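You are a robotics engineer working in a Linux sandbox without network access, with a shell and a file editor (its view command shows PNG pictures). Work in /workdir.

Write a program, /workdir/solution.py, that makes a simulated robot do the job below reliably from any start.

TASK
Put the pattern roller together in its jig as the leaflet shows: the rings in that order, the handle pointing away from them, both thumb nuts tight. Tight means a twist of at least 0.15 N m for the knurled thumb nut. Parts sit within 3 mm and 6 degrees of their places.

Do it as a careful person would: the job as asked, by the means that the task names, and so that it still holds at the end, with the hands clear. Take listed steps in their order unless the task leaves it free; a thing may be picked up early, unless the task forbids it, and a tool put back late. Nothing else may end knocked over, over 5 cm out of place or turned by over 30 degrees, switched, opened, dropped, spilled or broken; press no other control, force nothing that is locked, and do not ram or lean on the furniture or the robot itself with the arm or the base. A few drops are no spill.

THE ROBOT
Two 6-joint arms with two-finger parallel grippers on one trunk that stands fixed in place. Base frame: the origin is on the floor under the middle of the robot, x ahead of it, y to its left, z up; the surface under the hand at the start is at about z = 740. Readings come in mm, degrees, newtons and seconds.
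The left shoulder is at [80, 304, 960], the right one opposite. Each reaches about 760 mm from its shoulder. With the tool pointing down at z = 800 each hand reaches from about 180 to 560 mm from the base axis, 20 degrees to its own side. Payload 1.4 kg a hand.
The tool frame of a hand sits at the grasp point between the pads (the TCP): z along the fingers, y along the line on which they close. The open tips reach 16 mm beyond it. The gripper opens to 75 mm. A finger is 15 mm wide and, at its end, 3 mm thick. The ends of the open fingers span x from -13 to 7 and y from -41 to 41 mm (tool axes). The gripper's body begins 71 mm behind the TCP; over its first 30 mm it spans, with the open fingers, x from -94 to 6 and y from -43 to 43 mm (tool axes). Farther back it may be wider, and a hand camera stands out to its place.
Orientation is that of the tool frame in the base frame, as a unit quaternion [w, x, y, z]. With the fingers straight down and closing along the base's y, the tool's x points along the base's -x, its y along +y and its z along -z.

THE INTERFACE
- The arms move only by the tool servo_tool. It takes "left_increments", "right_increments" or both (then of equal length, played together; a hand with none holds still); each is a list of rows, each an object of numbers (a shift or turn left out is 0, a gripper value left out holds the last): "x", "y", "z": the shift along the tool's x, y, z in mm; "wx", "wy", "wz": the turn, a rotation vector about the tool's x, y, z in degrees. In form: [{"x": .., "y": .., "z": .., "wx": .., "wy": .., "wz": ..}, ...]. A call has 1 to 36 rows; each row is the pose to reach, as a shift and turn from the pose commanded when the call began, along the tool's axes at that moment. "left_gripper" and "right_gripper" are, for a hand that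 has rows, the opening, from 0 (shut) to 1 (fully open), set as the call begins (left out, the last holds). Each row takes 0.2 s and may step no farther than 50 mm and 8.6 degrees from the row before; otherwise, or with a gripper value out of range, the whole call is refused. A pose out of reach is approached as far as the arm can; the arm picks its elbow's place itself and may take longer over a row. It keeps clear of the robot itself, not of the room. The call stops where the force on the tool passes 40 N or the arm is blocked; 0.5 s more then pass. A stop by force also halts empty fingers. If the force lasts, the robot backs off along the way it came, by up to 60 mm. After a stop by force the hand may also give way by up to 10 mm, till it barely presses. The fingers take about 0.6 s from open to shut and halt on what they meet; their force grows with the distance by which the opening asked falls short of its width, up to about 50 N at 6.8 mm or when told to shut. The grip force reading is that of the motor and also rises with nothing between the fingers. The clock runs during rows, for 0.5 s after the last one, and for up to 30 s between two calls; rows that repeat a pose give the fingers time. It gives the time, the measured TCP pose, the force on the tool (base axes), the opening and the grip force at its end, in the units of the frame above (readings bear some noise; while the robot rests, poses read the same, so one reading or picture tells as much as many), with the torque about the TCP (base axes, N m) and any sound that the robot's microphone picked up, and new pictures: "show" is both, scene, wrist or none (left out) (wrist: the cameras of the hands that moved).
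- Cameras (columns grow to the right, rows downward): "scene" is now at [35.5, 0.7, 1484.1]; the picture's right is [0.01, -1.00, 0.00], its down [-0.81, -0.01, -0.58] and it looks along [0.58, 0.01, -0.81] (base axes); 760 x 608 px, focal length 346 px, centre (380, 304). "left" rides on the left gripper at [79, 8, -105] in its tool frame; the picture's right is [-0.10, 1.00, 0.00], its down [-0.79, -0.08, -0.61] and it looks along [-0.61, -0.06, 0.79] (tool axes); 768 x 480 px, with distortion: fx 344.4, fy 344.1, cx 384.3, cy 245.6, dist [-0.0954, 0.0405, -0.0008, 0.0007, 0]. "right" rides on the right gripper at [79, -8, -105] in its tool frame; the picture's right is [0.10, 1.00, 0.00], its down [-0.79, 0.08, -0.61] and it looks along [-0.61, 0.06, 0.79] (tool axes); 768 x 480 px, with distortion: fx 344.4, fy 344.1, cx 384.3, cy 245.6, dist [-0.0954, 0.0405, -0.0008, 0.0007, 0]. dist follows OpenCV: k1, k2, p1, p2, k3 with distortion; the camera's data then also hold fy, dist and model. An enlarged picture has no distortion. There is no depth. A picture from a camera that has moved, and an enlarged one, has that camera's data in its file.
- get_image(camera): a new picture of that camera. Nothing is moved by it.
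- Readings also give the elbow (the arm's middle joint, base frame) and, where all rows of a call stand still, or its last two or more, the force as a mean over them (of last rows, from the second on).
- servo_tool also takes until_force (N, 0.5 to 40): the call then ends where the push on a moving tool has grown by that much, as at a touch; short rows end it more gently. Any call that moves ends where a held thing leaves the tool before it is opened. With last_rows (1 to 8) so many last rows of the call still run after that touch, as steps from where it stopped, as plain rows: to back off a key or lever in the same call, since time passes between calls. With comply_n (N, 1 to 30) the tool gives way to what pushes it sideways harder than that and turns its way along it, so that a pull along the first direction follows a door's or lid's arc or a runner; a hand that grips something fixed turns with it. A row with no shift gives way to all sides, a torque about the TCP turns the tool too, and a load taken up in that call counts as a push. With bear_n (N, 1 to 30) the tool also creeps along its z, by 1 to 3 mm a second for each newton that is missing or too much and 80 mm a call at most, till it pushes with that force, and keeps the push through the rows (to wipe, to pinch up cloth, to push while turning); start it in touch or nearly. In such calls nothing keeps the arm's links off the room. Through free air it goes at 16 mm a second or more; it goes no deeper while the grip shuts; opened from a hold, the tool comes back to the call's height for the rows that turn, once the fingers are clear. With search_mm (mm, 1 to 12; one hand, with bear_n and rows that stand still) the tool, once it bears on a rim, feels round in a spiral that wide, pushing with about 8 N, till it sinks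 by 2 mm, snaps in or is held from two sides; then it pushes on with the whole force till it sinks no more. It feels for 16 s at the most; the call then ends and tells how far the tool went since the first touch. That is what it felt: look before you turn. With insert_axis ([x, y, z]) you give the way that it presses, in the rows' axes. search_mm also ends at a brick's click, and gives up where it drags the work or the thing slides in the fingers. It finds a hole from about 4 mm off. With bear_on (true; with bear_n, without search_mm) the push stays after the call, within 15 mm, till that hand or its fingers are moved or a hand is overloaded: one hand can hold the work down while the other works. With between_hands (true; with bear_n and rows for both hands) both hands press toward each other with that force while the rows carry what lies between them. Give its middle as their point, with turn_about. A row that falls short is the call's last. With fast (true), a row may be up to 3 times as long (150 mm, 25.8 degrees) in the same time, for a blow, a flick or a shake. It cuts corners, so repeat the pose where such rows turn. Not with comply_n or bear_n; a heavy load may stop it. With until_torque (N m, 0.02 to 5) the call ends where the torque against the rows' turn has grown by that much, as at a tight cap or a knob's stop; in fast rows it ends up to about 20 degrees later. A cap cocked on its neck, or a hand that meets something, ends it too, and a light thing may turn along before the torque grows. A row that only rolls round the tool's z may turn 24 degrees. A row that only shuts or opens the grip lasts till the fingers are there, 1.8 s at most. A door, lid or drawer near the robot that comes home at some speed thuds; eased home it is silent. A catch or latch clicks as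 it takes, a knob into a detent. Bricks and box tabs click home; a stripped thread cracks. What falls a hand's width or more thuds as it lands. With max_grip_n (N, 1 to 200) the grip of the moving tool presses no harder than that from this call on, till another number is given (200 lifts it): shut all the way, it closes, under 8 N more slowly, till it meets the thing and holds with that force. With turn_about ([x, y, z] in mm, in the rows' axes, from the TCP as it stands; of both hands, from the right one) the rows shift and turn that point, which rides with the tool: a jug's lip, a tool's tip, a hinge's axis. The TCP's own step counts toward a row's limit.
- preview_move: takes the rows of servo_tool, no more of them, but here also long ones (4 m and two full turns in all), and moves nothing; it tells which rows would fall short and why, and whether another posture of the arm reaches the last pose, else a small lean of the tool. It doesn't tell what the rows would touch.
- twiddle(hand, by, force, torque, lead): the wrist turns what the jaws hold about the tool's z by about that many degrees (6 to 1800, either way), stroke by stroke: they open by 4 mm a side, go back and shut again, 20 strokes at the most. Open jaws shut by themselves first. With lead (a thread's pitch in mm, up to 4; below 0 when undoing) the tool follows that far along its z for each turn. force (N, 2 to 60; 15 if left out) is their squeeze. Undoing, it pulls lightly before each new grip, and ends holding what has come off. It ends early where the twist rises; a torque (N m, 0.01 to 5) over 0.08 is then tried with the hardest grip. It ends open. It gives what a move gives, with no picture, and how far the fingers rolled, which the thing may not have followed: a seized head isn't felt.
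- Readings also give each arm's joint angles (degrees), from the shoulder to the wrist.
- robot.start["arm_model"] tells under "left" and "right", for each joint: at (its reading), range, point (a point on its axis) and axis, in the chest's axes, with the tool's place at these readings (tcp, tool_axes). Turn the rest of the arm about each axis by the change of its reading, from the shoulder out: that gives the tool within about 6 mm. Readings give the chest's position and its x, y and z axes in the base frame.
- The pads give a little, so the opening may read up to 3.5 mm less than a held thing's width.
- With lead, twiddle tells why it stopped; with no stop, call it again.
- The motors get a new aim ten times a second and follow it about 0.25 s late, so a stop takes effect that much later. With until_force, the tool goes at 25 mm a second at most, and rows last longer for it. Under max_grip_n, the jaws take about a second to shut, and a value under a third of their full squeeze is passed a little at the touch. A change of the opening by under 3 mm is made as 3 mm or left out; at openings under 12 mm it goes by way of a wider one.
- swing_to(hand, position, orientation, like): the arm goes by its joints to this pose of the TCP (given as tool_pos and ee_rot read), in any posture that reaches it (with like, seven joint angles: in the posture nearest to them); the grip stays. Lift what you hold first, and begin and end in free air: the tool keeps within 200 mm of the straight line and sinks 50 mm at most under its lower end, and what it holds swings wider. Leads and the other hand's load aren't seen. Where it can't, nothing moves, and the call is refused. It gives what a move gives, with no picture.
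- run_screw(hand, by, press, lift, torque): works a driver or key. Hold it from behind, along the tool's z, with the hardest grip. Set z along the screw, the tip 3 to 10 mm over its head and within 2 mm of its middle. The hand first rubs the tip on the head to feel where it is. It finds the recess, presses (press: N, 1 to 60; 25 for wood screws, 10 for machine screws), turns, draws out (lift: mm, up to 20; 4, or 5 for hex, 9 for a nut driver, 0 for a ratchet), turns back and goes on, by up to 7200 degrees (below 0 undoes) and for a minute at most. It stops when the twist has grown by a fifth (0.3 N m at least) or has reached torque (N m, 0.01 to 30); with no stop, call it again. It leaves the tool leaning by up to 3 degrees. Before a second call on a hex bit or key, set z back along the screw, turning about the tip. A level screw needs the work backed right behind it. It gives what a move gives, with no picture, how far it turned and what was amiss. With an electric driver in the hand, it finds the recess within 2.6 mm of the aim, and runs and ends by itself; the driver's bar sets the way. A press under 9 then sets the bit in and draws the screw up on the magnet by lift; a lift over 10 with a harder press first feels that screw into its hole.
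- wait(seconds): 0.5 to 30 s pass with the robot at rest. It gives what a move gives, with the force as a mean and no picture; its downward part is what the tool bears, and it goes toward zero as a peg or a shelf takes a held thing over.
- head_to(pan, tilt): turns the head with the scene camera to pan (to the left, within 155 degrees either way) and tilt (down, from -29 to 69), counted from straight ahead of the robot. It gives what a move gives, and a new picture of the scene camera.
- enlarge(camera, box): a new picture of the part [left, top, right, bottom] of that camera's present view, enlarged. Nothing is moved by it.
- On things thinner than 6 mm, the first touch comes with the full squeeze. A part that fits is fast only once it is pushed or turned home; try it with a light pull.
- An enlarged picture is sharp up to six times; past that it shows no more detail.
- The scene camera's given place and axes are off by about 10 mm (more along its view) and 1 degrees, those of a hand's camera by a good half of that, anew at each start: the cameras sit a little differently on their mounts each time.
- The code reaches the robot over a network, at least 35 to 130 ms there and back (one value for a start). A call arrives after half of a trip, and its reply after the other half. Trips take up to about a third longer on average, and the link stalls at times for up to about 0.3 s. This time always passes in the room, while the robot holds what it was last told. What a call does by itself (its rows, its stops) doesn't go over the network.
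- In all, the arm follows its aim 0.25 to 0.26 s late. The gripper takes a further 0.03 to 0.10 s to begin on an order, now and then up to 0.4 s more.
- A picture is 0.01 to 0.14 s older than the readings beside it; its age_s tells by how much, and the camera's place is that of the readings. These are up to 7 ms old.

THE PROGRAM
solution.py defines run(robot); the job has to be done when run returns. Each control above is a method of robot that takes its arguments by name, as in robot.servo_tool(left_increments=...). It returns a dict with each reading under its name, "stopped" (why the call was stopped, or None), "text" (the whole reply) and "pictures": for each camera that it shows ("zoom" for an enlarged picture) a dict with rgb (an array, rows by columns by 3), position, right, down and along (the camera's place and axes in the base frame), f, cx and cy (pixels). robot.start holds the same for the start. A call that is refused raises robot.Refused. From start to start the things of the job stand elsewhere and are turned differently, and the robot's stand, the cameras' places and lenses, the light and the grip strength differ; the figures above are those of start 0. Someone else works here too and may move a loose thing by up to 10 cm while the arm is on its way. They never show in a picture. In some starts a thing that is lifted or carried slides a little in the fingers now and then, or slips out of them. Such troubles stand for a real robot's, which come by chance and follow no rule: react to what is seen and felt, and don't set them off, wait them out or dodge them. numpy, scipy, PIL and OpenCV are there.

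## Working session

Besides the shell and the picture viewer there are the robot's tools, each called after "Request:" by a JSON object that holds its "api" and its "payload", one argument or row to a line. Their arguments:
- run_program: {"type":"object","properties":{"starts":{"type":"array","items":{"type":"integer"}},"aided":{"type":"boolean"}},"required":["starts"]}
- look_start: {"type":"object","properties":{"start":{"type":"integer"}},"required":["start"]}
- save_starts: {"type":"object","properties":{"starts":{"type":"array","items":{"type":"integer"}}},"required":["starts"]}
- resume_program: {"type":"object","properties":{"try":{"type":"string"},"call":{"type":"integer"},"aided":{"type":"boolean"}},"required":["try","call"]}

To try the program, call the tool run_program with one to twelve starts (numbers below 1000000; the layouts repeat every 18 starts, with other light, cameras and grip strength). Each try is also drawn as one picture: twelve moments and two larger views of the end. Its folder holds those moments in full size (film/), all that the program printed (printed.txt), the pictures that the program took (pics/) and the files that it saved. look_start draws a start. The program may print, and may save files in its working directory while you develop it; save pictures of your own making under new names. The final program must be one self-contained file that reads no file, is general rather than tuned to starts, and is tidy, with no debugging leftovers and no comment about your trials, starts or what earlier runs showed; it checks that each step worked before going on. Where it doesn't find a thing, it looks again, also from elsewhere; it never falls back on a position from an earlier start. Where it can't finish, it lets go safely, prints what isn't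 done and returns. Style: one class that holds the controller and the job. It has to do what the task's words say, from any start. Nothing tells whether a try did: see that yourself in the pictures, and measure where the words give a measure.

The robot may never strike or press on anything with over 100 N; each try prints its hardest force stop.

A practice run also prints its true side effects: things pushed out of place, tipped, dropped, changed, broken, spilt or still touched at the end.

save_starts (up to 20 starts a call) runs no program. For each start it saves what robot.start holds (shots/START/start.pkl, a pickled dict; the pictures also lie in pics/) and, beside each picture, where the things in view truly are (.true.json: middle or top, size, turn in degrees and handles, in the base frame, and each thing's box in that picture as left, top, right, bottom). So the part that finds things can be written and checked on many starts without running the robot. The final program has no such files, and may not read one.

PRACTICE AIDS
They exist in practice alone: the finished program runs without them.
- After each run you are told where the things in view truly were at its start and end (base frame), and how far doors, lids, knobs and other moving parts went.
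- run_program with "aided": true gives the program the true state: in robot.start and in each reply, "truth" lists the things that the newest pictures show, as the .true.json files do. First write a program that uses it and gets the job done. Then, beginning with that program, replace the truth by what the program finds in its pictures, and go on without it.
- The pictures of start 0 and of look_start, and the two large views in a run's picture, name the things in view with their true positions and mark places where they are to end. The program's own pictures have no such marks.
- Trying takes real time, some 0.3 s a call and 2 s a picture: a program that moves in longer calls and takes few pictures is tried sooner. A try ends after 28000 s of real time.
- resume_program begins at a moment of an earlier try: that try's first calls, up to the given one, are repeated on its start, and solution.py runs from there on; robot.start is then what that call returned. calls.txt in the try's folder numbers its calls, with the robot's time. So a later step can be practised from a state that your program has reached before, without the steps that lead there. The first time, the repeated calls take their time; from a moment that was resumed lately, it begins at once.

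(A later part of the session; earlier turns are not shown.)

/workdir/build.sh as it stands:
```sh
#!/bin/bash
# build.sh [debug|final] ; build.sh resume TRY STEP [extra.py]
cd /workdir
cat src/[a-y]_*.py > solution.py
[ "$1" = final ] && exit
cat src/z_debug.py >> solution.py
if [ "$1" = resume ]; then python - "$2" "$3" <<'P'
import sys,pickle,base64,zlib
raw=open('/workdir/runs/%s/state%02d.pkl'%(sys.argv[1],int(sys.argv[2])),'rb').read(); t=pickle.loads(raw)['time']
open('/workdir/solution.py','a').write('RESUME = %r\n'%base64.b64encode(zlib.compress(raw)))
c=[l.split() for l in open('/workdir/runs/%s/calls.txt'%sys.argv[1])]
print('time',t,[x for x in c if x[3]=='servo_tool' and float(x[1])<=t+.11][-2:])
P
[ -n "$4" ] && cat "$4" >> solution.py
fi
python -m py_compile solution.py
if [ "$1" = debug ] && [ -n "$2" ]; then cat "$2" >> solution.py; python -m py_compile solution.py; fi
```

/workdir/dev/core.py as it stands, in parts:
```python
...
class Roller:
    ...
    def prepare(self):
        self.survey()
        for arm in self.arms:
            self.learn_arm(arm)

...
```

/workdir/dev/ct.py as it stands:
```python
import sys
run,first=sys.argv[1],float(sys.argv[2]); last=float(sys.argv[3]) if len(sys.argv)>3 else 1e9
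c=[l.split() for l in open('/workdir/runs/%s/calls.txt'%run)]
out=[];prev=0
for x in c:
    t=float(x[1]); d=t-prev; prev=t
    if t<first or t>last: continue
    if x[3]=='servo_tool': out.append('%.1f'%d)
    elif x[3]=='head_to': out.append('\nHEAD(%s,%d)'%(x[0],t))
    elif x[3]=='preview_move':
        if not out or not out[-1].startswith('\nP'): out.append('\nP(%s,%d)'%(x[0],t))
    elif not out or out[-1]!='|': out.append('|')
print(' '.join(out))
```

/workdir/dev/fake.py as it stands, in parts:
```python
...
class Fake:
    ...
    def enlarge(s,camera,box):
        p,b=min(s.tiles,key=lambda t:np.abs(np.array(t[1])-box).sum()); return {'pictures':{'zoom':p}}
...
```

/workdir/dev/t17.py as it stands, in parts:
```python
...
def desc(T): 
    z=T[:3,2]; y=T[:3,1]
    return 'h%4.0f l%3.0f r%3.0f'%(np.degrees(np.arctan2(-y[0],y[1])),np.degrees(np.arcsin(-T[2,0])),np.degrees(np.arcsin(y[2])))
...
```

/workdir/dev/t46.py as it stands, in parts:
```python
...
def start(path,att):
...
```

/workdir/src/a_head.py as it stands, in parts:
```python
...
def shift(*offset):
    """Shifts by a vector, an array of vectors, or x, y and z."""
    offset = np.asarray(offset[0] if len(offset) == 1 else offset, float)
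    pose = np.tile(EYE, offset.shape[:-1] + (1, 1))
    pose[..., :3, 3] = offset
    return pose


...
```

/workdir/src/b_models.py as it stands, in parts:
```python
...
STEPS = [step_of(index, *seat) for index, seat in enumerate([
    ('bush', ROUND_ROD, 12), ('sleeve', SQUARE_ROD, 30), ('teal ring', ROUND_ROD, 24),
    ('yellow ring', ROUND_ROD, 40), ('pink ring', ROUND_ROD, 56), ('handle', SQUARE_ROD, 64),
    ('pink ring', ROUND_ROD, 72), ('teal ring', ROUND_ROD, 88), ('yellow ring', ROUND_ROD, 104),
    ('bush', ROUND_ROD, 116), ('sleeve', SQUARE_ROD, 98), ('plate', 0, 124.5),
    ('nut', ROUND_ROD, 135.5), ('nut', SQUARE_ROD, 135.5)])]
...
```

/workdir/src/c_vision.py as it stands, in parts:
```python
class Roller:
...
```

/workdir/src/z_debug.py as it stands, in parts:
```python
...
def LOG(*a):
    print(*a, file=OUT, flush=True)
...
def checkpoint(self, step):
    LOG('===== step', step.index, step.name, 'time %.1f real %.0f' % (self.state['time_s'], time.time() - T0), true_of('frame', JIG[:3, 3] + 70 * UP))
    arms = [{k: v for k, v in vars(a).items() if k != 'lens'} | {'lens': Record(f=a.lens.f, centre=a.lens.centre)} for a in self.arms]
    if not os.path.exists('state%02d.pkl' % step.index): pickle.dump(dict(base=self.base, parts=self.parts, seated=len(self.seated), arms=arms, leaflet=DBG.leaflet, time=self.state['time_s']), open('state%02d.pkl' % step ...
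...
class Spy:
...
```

View /workdir/pics/m.png

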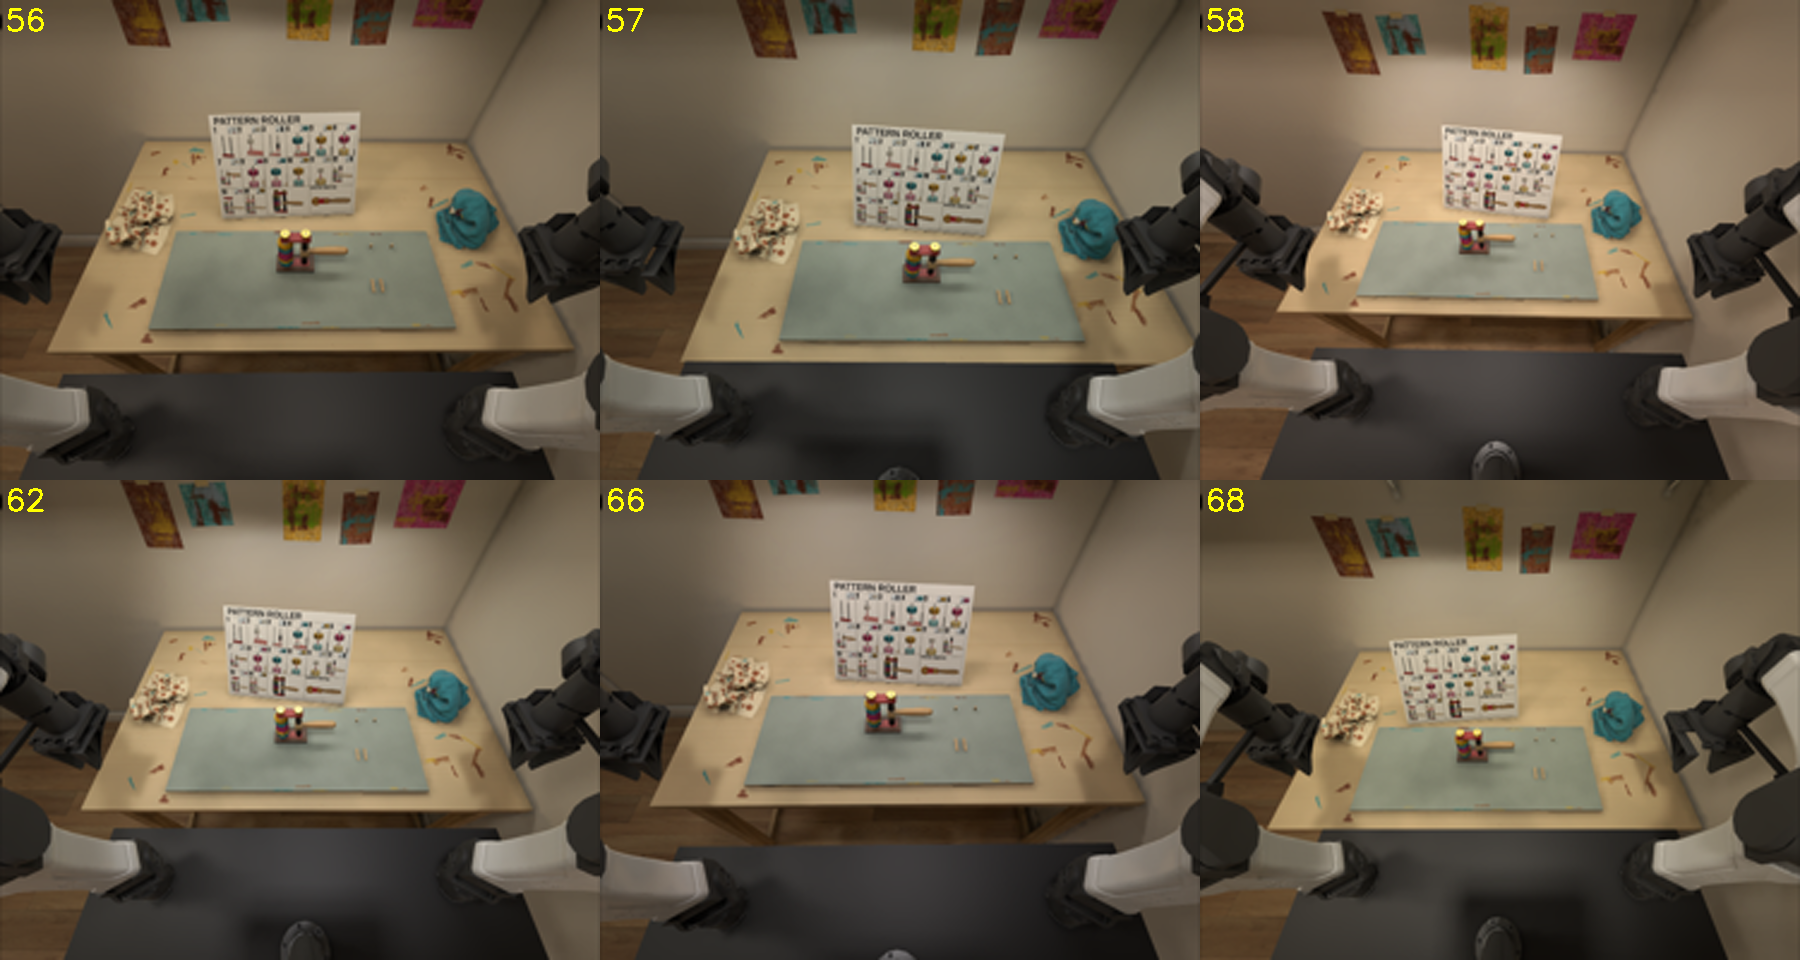

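Request:
{"api": "run_program", "payload": {
  "starts": [55,59,60,61,64,65,67,69]
}}

```text
start 55: the program ran to its end; ended at 1290 s after 1006 calls; force stops 0; side effects: none; picture: runs/041_start55/film.png
truly, at the start (base frame, mm): white bush middle [469.0, 100.0, 756.0], turned 20.0 degrees; teal pattern ring middle [326.0, 278.0, 756.0], turned -107.0 degrees; yellow pattern ring middle [354.0, 24.0, 760.0], turned -10.0 degrees; pink pattern ring middle [460.0, 241.0, 760.0], turned -61.0 degrees; pink pattern ring middle [612.0, 118.0, 760.0], turned -93.0 degrees; teal pattern ring middle [568.0, 367.0, 760.0], turned 51.0 degrees; yellow pattern ring middle [316.0, 187.0, 754.0], turned 7.0 degrees; white bush middle [390.0, -115.0, 756.0], turned 57.0 degrees; black sleeve middle [326.0, -147.0, 762.0], turned 111.0 degrees; black sleeve middle [447.0, -270.0, 774.0], turned 129.0 degrees; wooden handle middle [565.0, -306.0, 764.0], turned -147.0 degrees; side plate middle [450.0, -180.0, 761.0], turned -87.0 degrees; knurled thumb nut middle [667.0, -219.0, 747.0], turned 11.0 degrees; knurled thumb nut middle [447.0, 35.0, 759.0], turned 80.0 degrees; roller project board middle [485.0, 20.0, 753.0], turned -90.0 degrees; roller frame middle [520.0, 40.0, 823.0], turned -90.0 degrees
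truly, at the end (base frame, mm): white bush middle [521.0, 65.0, 764.0], turned -8.0 degrees; teal pattern ring middle [520.0, 65.0, 840.0], turned -173.0 degrees; yellow pattern ring middle [520.0, 65.0, 792.0], turned -93.0 degrees; pink pattern ring middle [520.0, 65.0, 808.0], turned -121.0 degrees; pink pattern ring middle [520.0, 65.0, 824.0], turned -67.0 degrees; teal pattern ring middle [520.0, 65.0, 776.0], turned -18.0 degrees; yellow pattern ring middle [520.0, 65.0, 856.0], turned 49.0 degrees; white bush middle [520.0, 65.0, 868.0], turned 0.0 degrees; black sleeve middle [520.0, 15.0, 782.0], turned -150.0 degrees; black sleeve middle [520.0, 15.0, 850.0], turned 164.0 degrees; wooden handle middle [520.0, -36.0, 816.0], turned -90.0 degrees; side plate middle [520.0, 40.0, 877.0], turned -90.0 degrees; knurled thumb nut middle [520.0, 15.0, 888.0], turned -15.0 degrees; knurled thumb nut middle [520.0, 65.0, 888.0], turned -12.0 degrees
The roller is put together and both nuts are tight.

start 59: the program ran to its end; ended at 1084 s after 838 calls; force stops 0; side effects: none; picture: runs/041_start59/film.png
truly, at the start (base frame, mm): white bush middle [307.0, 98.0, 756.0], turned -147.0 degrees; teal pattern ring middle [520.0, 287.0, 760.0], turned -128.0 degrees; yellow pattern ring middle [463.0, 127.0, 760.0], turned 38.0 degrees; pink pattern ring middle [477.0, 198.0, 760.0], turned 76.0 degrees; pink pattern ring middle [241.0, 139.0, 760.0], turned -16.0 degrees; teal pattern ring middle [282.0, 356.0, 760.0], turned -131.0 degrees; yellow pattern ring middle [277.0, 226.0, 760.0], turned -40.0 degrees; white bush middle [362.0, 28.0, 756.0], turned 169.0 degrees; black sleeve middle [264.0, -154.0, 774.0], turned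 -9.0 degrees; black sleeve middle [450.0, -327.0, 774.0], turned 103.0 degrees; wooden handle middle [410.0, -181.0, 764.0], turned -93.0 degrees; side plate middle [350.0, -180.0, 761.0], turned -87.0 degrees; knurled thumb nut middle [476.0, -11.0, 759.0], turned -126.0 degrees; knurled thumb nut middle [481.0, -69.0, 759.0], turned -68.0 degrees; roller frame middle [420.0, 40.0, 823.0], turned -90.0 degrees; roller project board middle [385.0, 20.0, 753.0], turned -90.0 degrees
truly, at the end (base frame, mm): white bush middle [420.0, 64.0, 764.0], turned -117.0 degrees; teal pattern ring middle [420.0, 65.0, 776.0], turned 138.0 degrees; yellow pattern ring middle [420.0, 65.0, 856.0], turned -51.0 degrees; pink pattern ring middle [420.0, 65.0, 808.0], turned -13.0 degrees; pink pattern ring middle [420.0, 65.0, 824.0], turned -15.0 degrees; teal pattern ring middle [420.0, 65.0, 840.0], turned -171.0 degrees; yellow pattern ring middle [420.0, 64.0, 792.0], turned 156.0 degrees; white bush middle [420.0, 65.0, 868.0], turned 80.0 degrees; black sleeve middle [421.0, 14.0, 782.0], turned 59.0 degrees; black sleeve middle [420.0, 15.0, 850.0], turned 140.0 degrees; wooden handle middle [421.0, -37.0, 816.0], turned -89.0 degrees; side plate middle [420.0, 39.0, 877.0], turned -90.0 degrees; knurled thumb nut middle [420.0, 15.0, 888.0], turned -154.0 degrees; knurled thumb nut middle [420.0, 65.0, 888.0], turned -77.0 degrees; teal t-shirt middle [579.0, -496.0, 772.0], its own corners (two of the hem, then the upper outer ends) [[491.0, -504.0, 742.0], [564.0, -491.0, 741.0], [624.0, -594.0, 741.0], [520.0, -420.0, 741.0]], the middle of its top edge [666.0, -519.0, 742.0], 21% lying open; spotted cloth middle [582.0, 521.0, 755.0], its own corners [[718.0, 591.0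, 741.0], [503.0, 601.0, 741.0], [455.0, 443.0, 741.0], [698.0, 453.0, 742.0]], 38% lying open
The roller is put together and both nuts are tight.

start 60: the program ran to its end; ended at 1095 s after 905 calls; force stops 0; side effects: none; picture: runs/041_start60/film.png
truly, at the start (base frame, mm): white bush middle [299.0, 207.0, 756.0], turned -161.0 degrees; teal pattern ring middle [346.0, 445.0, 760.0], turned 115.0 degrees; yellow pattern ring middle [392.0, 244.0, 760.0], turned 66.0 degrees; pink pattern ring middle [304.0, 350.0, 760.0], turned 66.0 degrees; pink pattern ring middle [567.0, 198.0, 760.0], turned -142.0 degrees; teal pattern ring middle [537.0, 481.0, 760.0], turned 25.0 degrees; yellow pattern ring middle [435.0, 322.0, 760.0], turned -167.0 degrees; white bush middle [378.0, 168.0, 756.0], turned 59.0 degrees; black sleeve middle [541.0, -216.0, 774.0], turned -51.0 degrees; black sleeve middle [462.0, -213.0, 774.0], turned -121.0 degrees; wooden handle middle [460.0, -81.0, 764.0], turned -93.0 degrees; side plate middle [400.0, -80.0, 761.0], turned -87.0 degrees; knurled thumb nut middle [371.0, 79.0, 759.0], turned 158.0 degrees; knurled thumb nut middle [572.0, -79.0, 759.0], turned -96.0 degrees; roller frame middle [470.0, 140.0, 823.0], turned -90.0 degrees; roller project board middle [435.0, 120.0, 753.0], turned -90.0 degrees
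truly, at the end (base frame, mm): white bush middle [470.0, 165.0, 764.0], turned 148.0 degrees; teal pattern ring middle [470.0, 165.0, 776.0], turned 35.0 degrees; yellow pattern ring middle [470.0, 165.0, 856.0], turned -13.0 degrees; pink pattern ring middle [470.0, 164.0, 808.0], turned 55.0 degrees; pink pattern ring middle [470.0, 165.0, 824.0], turned -132.0 degrees; teal pattern ring middle [470.0, 165.0, 840.0], turned -64.0 degrees; yellow pattern ring middle [470.0, 164.0, 792.0], turned 114.0 degrees; white bush middle [470.0, 165.0, 868.0], turned -30.0 degrees; black sleeve middle [470.0, 115.0, 850.0], turned -22.0 degrees; black sleeve middle [470.0, 115.0, 782.0], turned -60.0 degrees; wooden handle middle [471.0, 63.0, 816.0], turned -89.0 degrees; side plate middle [470.0, 139.0, 877.0], turned -89.0 degrees; knurled thumb nut middle [470.0, 165.0, 888.0], turned 82.0 degrees; knurled thumb nut middle [470.0, 115.0, 888.0], turned -97.0 degrees; roller frame middle [470.0, 140.0, 823.0], turned -89.0 degrees; roller project board middle [435.0, 120.0, 753.0], turned -90.0 degrees
Step 1, bush: it slipped out of the fingers
The roller is put together and both nuts are tight.

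start 61: the program ran to its end; ended at 1252 s after 1019 calls; force stops 0; side effects: none; picture: runs/041_start61/film.png
truly, at the start (base frame, mm): white bush middle [336.0, 51.0, 756.0], turned -164.0 degrees; teal pattern ring middle [477.0, 314.0, 760.0], turned -19.0 degrees; yellow pattern ring middle [604.0, 58.0, 760.0], turned 163.0 degrees; pink pattern ring middle [546.0, 125.0, 760.0], turned 77.0 degrees; pink pattern ring middle [450.0, 110.0, 760.0], turned -90.0 degrees; teal pattern ring middle [555.0, 323.0, 760.0], turned -73.0 degrees; yellow pattern ring middle [376.0, 153.0, 760.0], turned -82.0 degrees; white bush middle [535.0, -108.0, 756.0], turned 166.0 degrees; black sleeve middle [402.0, -290.0, 774.0], turned -66.0 degrees; black sleeve middle [597.0, -328.0, 774.0], turned 94.0 degrees; wooden handle middle [572.0, -204.0, 764.0], turned 5.0 degrees; side plate middle [450.0, -230.0, 761.0], turned -87.0 degrees; knurled thumb nut middle [369.0, -33.0, 759.0], turned -77.0 degrees; knurled thumb nut middle [584.0, -126.0, 759.0], turned -39.0 degrees; roller frame middle [520.0, -10.0, 823.0], turned -90.0 degrees; roller project board middle [485.0, -30.0, 753.0], turned -90.0 degrees
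truly, at the end (base frame, mm): white bush middle [520.0, 15.0, 764.0], turned -169.0 degrees; teal pattern ring middle [520.0, 15.0, 840.0], turned -88.0 degrees; yellow pattern ring middle [520.0, 15.0, 792.0], turned 125.0 degrees; pink pattern ring middle [520.0, 15.0, 808.0], turned 17.0 degrees; pink pattern ring middle [520.0, 15.0, 824.0], turned -151.0 degrees; teal pattern ring middle [520.0, 15.0, 776.0], turned 148.0 degrees; yellow pattern ring middle [520.0, 15.0, 856.0], turned -151.0 degrees; white bush middle [520.0, 15.0, 868.0], turned -128.0 degrees; black sleeve middle [520.0, -35.0, 782.0], turned -68.0 degrees; black sleeve middle [520.0, -35.0, 850.0], turned 80.0 degrees; wooden handle middle [521.0, -86.0, 816.0], turned -90.0 degrees; side plate middle [520.0, -11.0, 877.0], turned -90.0 degrees; knurled thumb nut middle [520.0, 15.0, 888.0], turned -154.0 degrees; knurled thumb nut middle [520.0, -35.0, 888.0], turned -152.0 degrees
The roller is put together and both nuts are tight.

start 64: the program ran to its end; ended at 1233 s after 1034 calls; force stops 0; side effects: none; picture: runs/041_start64/film.png
truly, at the start (base frame, mm): white bush middle [287.0, -65.0, 756.0], turned -72.0 degrees; teal pattern ring middle [293.0, 318.0, 760.0], turned 14.0 degrees; yellow pattern ring middle [527.0, 142.0, 760.0], turned 45.0 degrees; pink pattern ring middle [510.0, 289.0, 760.0], turned 116.0 degrees; pink pattern ring middle [292.0, 113.0, 760.0], turned 31.0 degrees; teal pattern ring middle [560.0, 365.0, 760.0], turned -142.0 degrees; yellow pattern ring middle [365.0, 295.0, 760.0], turned 149.0 degrees; white bush middle [389.0, 130.0, 756.0], turned 130.0 degrees; black sleeve middle [516.0, -93.0, 774.0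], turned 14.0 degrees; black sleeve middle [454.0, -111.0, 774.0], turned -17.0 degrees; wooden handle middle [525.0, -268.0, 764.0], turned -44.0 degrees; side plate middle [400.0, -130.0, 761.0], turned -87.0 degrees; knurled thumb nut middle [529.0, -6.0, 759.0], turned 78.0 degrees; knurled thumb nut middle [379.0, 83.0, 759.0], turned 61.0 degrees; roller frame middle [470.0, 90.0, 823.0], turned -90.0 degrees; roller project board middle [435.0, 70.0, 753.0], turned -90.0 degrees
truly, at the end (base frame, mm): white bush middle [470.0, 115.0, 764.0], turned -16.0 degrees; teal pattern ring middle [470.0, 115.0, 840.0], turned -71.0 degrees; yellow pattern ring middle [470.0, 115.0, 856.0], turned 42.0 degrees; pink pattern ring middle [470.0, 115.0, 808.0], turned 46.0 degrees; pink pattern ring middle [470.0, 115.0, 824.0], turned -60.0 degrees; teal pattern ring middle [470.0, 115.0, 776.0], turned 138.0 degrees; yellow pattern ring middle [470.0, 115.0, 792.0], turned 68.0 degrees; white bush middle [470.0, 115.0, 868.0], turned 178.0 degrees; black sleeve middle [470.0, 65.0, 850.0], turned 33.0 degrees; black sleeve middle [470.0, 65.0, 782.0], turned -2.0 degrees; wooden handle middle [470.0, 14.0, 816.0], turned -89.0 degrees; side plate middle [470.0, 90.0, 877.0], turned -90.0 degrees; knurled thumb nut middle [470.0, 65.0, 888.0], turned -34.0 degrees; knurled thumb nut middle [470.0, 115.0, 888.0], turned 90.0 degrees
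The roller is put together and both nuts are tight.

start 65: the program ran to its end; ended at 1311 s after 1088 calls; force stops 0; side effects: none; picture: runs/041_start65/film.png
truly, at the start (base frame, mm): white bush middle [588.0, 149.0, 756.0], turned -172.0 degrees; teal pattern ring middle [340.0, 310.0, 760.0], turned 121.0 degrees; yellow pattern ring middle [350.0, 81.0, 760.0], turned -49.0 degrees; pink pattern ring middle [553.0, 239.0, 760.0], turned -19.0 degrees; pink pattern ring middle [345.0, 166.0, 760.0], turned -106.0 degrees; teal pattern ring middle [622.0, 260.0, 760.0], turned 41.0 degrees; yellow pattern ring middle [423.0, 231.0, 760.0], turned -135.0 degrees; white bush middle [419.0, 75.0, 756.0], turned -90.0 degrees; black sleeve middle [604.0, -284.0, 774.0], turned 138.0 degrees; black sleeve middle [319.0, -159.0, 762.0], turned 155.0 degrees; wooden handle middle [510.0, -181.0, 764.0], turned -93.0 degrees; side plate middle [450.0, -180.0, 761.0], turned -87.0 degrees; knurled thumb nut middle [531.0, -43.0, 759.0], turned 34.0 degrees; knurled thumb nut middle [477.0, 1.0, 759.0], turned -86.0 degrees; roller frame middle [520.0, 40.0, 823.0], turned -90.0 degrees; roller project board middle [485.0, 20.0, 753.0], turned -90.0 degrees
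truly, at the end (base frame, mm): white bush middle [520.0, 65.0, 868.0], turned 128.0 degrees; teal pattern ring middle [520.0, 65.0, 840.0], turned -179.0 degrees; yellow pattern ring middle [520.0, 65.0, 856.0], turned -118.0 degrees; pink pattern ring middle [521.0, 65.0, 808.0], turned -79.0 degrees; pink pattern ring middle [520.0, 64.0, 824.0], turned -166.0 degrees; teal pattern ring middle [520.0, 64.0, 776.0], turned -40.0 degrees; yellow pattern ring middle [520.0, 64.0, 792.0], turned 145.0 degrees; white bush middle [521.0, 64.0, 764.0], turned -170.0 degrees; black sleeve middle [520.0, 15.0, 850.0], turned 176.0 degrees; black sleeve middle [521.0, 14.0, 782.0], turned -85.0 degrees; wooden handle middle [521.0, -36.0, 816.0], turned -90.0 degrees; side plate middle [520.0, 40.0, 877.0], turned -91.0 degrees; knurled thumb nut middle [520.0, 65.0, 888.0], turned -89.0 degrees; knurled thumb nut middle [520.0, 15.0, 888.0], turned 161.0 degrees
Step 4, yellow ring: it slipped out of the fingers
Step 12, plate: it slipped out of the fingers
The roller is put together and both nuts are tight.

start 67: the program ran to its end; ended at 1200 s after 972 calls; force stops 0; side effects: none; picture: runs/041_start67/film.png
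truly, at the start (base frame, mm): white bush middle [402.0, 162.0, 756.0], turned 17.0 degrees; teal pattern ring middle [459.0, 438.0, 760.0], turned -19.0 degrees; yellow pattern ring middle [537.0, 174.0, 760.0], turned 79.0 degrees; pink pattern ring middle [447.0, 245.0, 760.0], turned -4.0 degrees; pink pattern ring middle [551.0, 251.0, 760.0], turned -167.0 degrees; teal pattern ring middle [543.0, 377.0, 760.0], turned -30.0 degrees; yellow pattern ring middle [307.0, 244.0, 760.0], turned -130.0 degrees; white bush middle [393.0, 114.0, 756.0], turned -114.0 degrees; black sleeve middle [465.0, -255.0, 774.0], turned -57.0 degrees; black sleeve middle [557.0, -279.0, 774.0], turned 140.0 degrees; wooden handle middle [469.0, -154.0, 764.0], turned -78.0 degrees; side plate middle [400.0, -130.0, 761.0], turned -87.0 degrees; knurled thumb nut middle [374.0, -24.0, 759.0], turned 137.0 degrees; knurled thumb nut middle [506.0, -31.0, 759.0], turned 85.0 degrees; roller frame middle [470.0, 90.0, 823.0], turned -90.0 degrees; roller project board middle [435.0, 70.0, 753.0], turned -90.0 degrees
truly, at the end (base frame, mm): white bush middle [470.0, 115.0, 764.0], turned -92.0 degrees; teal pattern ring middle [470.0, 115.0, 840.0], turned -110.0 degrees; yellow pattern ring middle [470.0, 115.0, 856.0], turned -2.0 degrees; pink pattern ring middle [470.0, 115.0, 824.0], turned -75.0 degrees; pink pattern ring middle [470.0, 115.0, 808.0], turned 124.0 degrees; teal pattern ring middle [470.0, 115.0, 776.0], turned -109.0 degrees; yellow pattern ring middle [470.0, 115.0, 792.0], turned 100.0 degrees; white bush middle [470.0, 115.0, 868.0], turned -174.0 degrees; black sleeve middle [471.0, 65.0, 782.0], turned -40.0 degrees; black sleeve middle [470.0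, 65.0, 850.0], turned 162.0 degrees; wooden handle middle [471.0, 14.0, 816.0], turned -90.0 degrees; side plate middle [470.0, 90.0, 877.0], turned -90.0 degrees; knurled thumb nut middle [470.0, 115.0, 888.0], turned 39.0 degrees; knurled thumb nut middle [470.0, 65.0, 888.0], turned 117.0 degrees
Step 12, plate: it slipped out of the fingers
Step 14, nut: it slipped out of the fingers
Step 14, nut: it is not where it was
The roller is put together and both nuts are tight.

start 69: the program ran to its end; ended at 1399 s after 1364 calls; force stops 0; side effects: none; picture: runs/041_start69/film.png
truly, at the start (base frame, mm): white bush middle [611.0, 175.0, 756.0], turned 103.0 degrees; teal pattern ring middle [416.0, 399.0, 760.0], turned 145.0 degrees; yellow pattern ring middle [496.0, 216.0, 760.0], turned -180.0 degrees; pink pattern ring middle [579.0, 278.0, 760.0], turned 47.0 degrees; pink pattern ring middle [399.0, 206.0, 760.0], turned -116.0 degrees; teal pattern ring middle [597.0, 424.0, 760.0], turned -52.0 degrees; yellow pattern ring middle [329.0, 254.0, 757.0], turned 90.0 degrees; white bush middle [445.0, -45.0, 756.0], turned -167.0 degrees; black sleeve middle [475.0, -232.0, 774.0], turned -4.0 degrees; black sleeve middle [341.0, -100.0, 774.0], turned 105.0 degrees; wooden handle middle [510.0, -131.0, 764.0], turned -93.0 degrees; side plate middle [450.0, -130.0, 761.0], turned -87.0 degrees; knurled thumb nut middle [572.0, 28.0, 759.0], turned -116.0 degrees; knurled thumb nut middle [514.0, -10.0, 759.0], turned 71.0 degrees; roller project board middle [485.0, 70.0, 753.0], turned -90.0 degrees; roller frame middle [520.0, 90.0, 823.0], turned -90.0 degrees
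truly, at the end (base frame, mm): white bush middle [540.0, 115.0, 868.0], turned 85.0 degrees; teal pattern ring middle [524.0, 115.0, 778.0], turned 75.0 degrees; yellow pattern ring middle [526.0, 115.0, 794.0], turned 120.0 degrees; pink pattern ring middle [529.0, 115.0, 809.0], turned -13.0 degrees; pink pattern ring middle [533.0, 115.0, 825.0], turned -76.0 degrees; teal pattern ring middle [535.0, 115.0, 841.0], turned -142.0 degrees; yellow pattern ring middle [538.0, 115.0, 857.0], turned 40.0 degrees; white bush middle [522.0, 115.0, 766.0], turned 129.0 degrees; black sleeve middle [537.0, 65.0, 851.0], turned 6.0 degrees; black sleeve middle [525.0, 64.0, 784.0], turned -122.0 degrees; wooden handle middle [532.0, 14.0, 816.0], turned -89.0 degrees; side plate middle [542.0, 90.0, 877.0], turned -90.0 degrees; knurled thumb nut middle [544.0, 115.0, 888.0], turned 45.0 degrees; knurled thumb nut middle [479.0, 153.0, 759.0], turned 33.0 degrees
Step 13, nut: the fingers missed it
Step 13, nut: it is not to be seen on its rod
Step 13, nut: it is not where it was
Step 13, nut: it is not to be seen on its rod
Step 13, nut: it is not where it was
Step 13, nut: it is not to be seen on its rod
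Step 13, nut: it is not where it was
Step 13, nut: it is not where it was
Step 13, nut: it is not to be seen on its rod
Step 13, nut: it is not to be seen on its rod
Not done: nut, nut.
```

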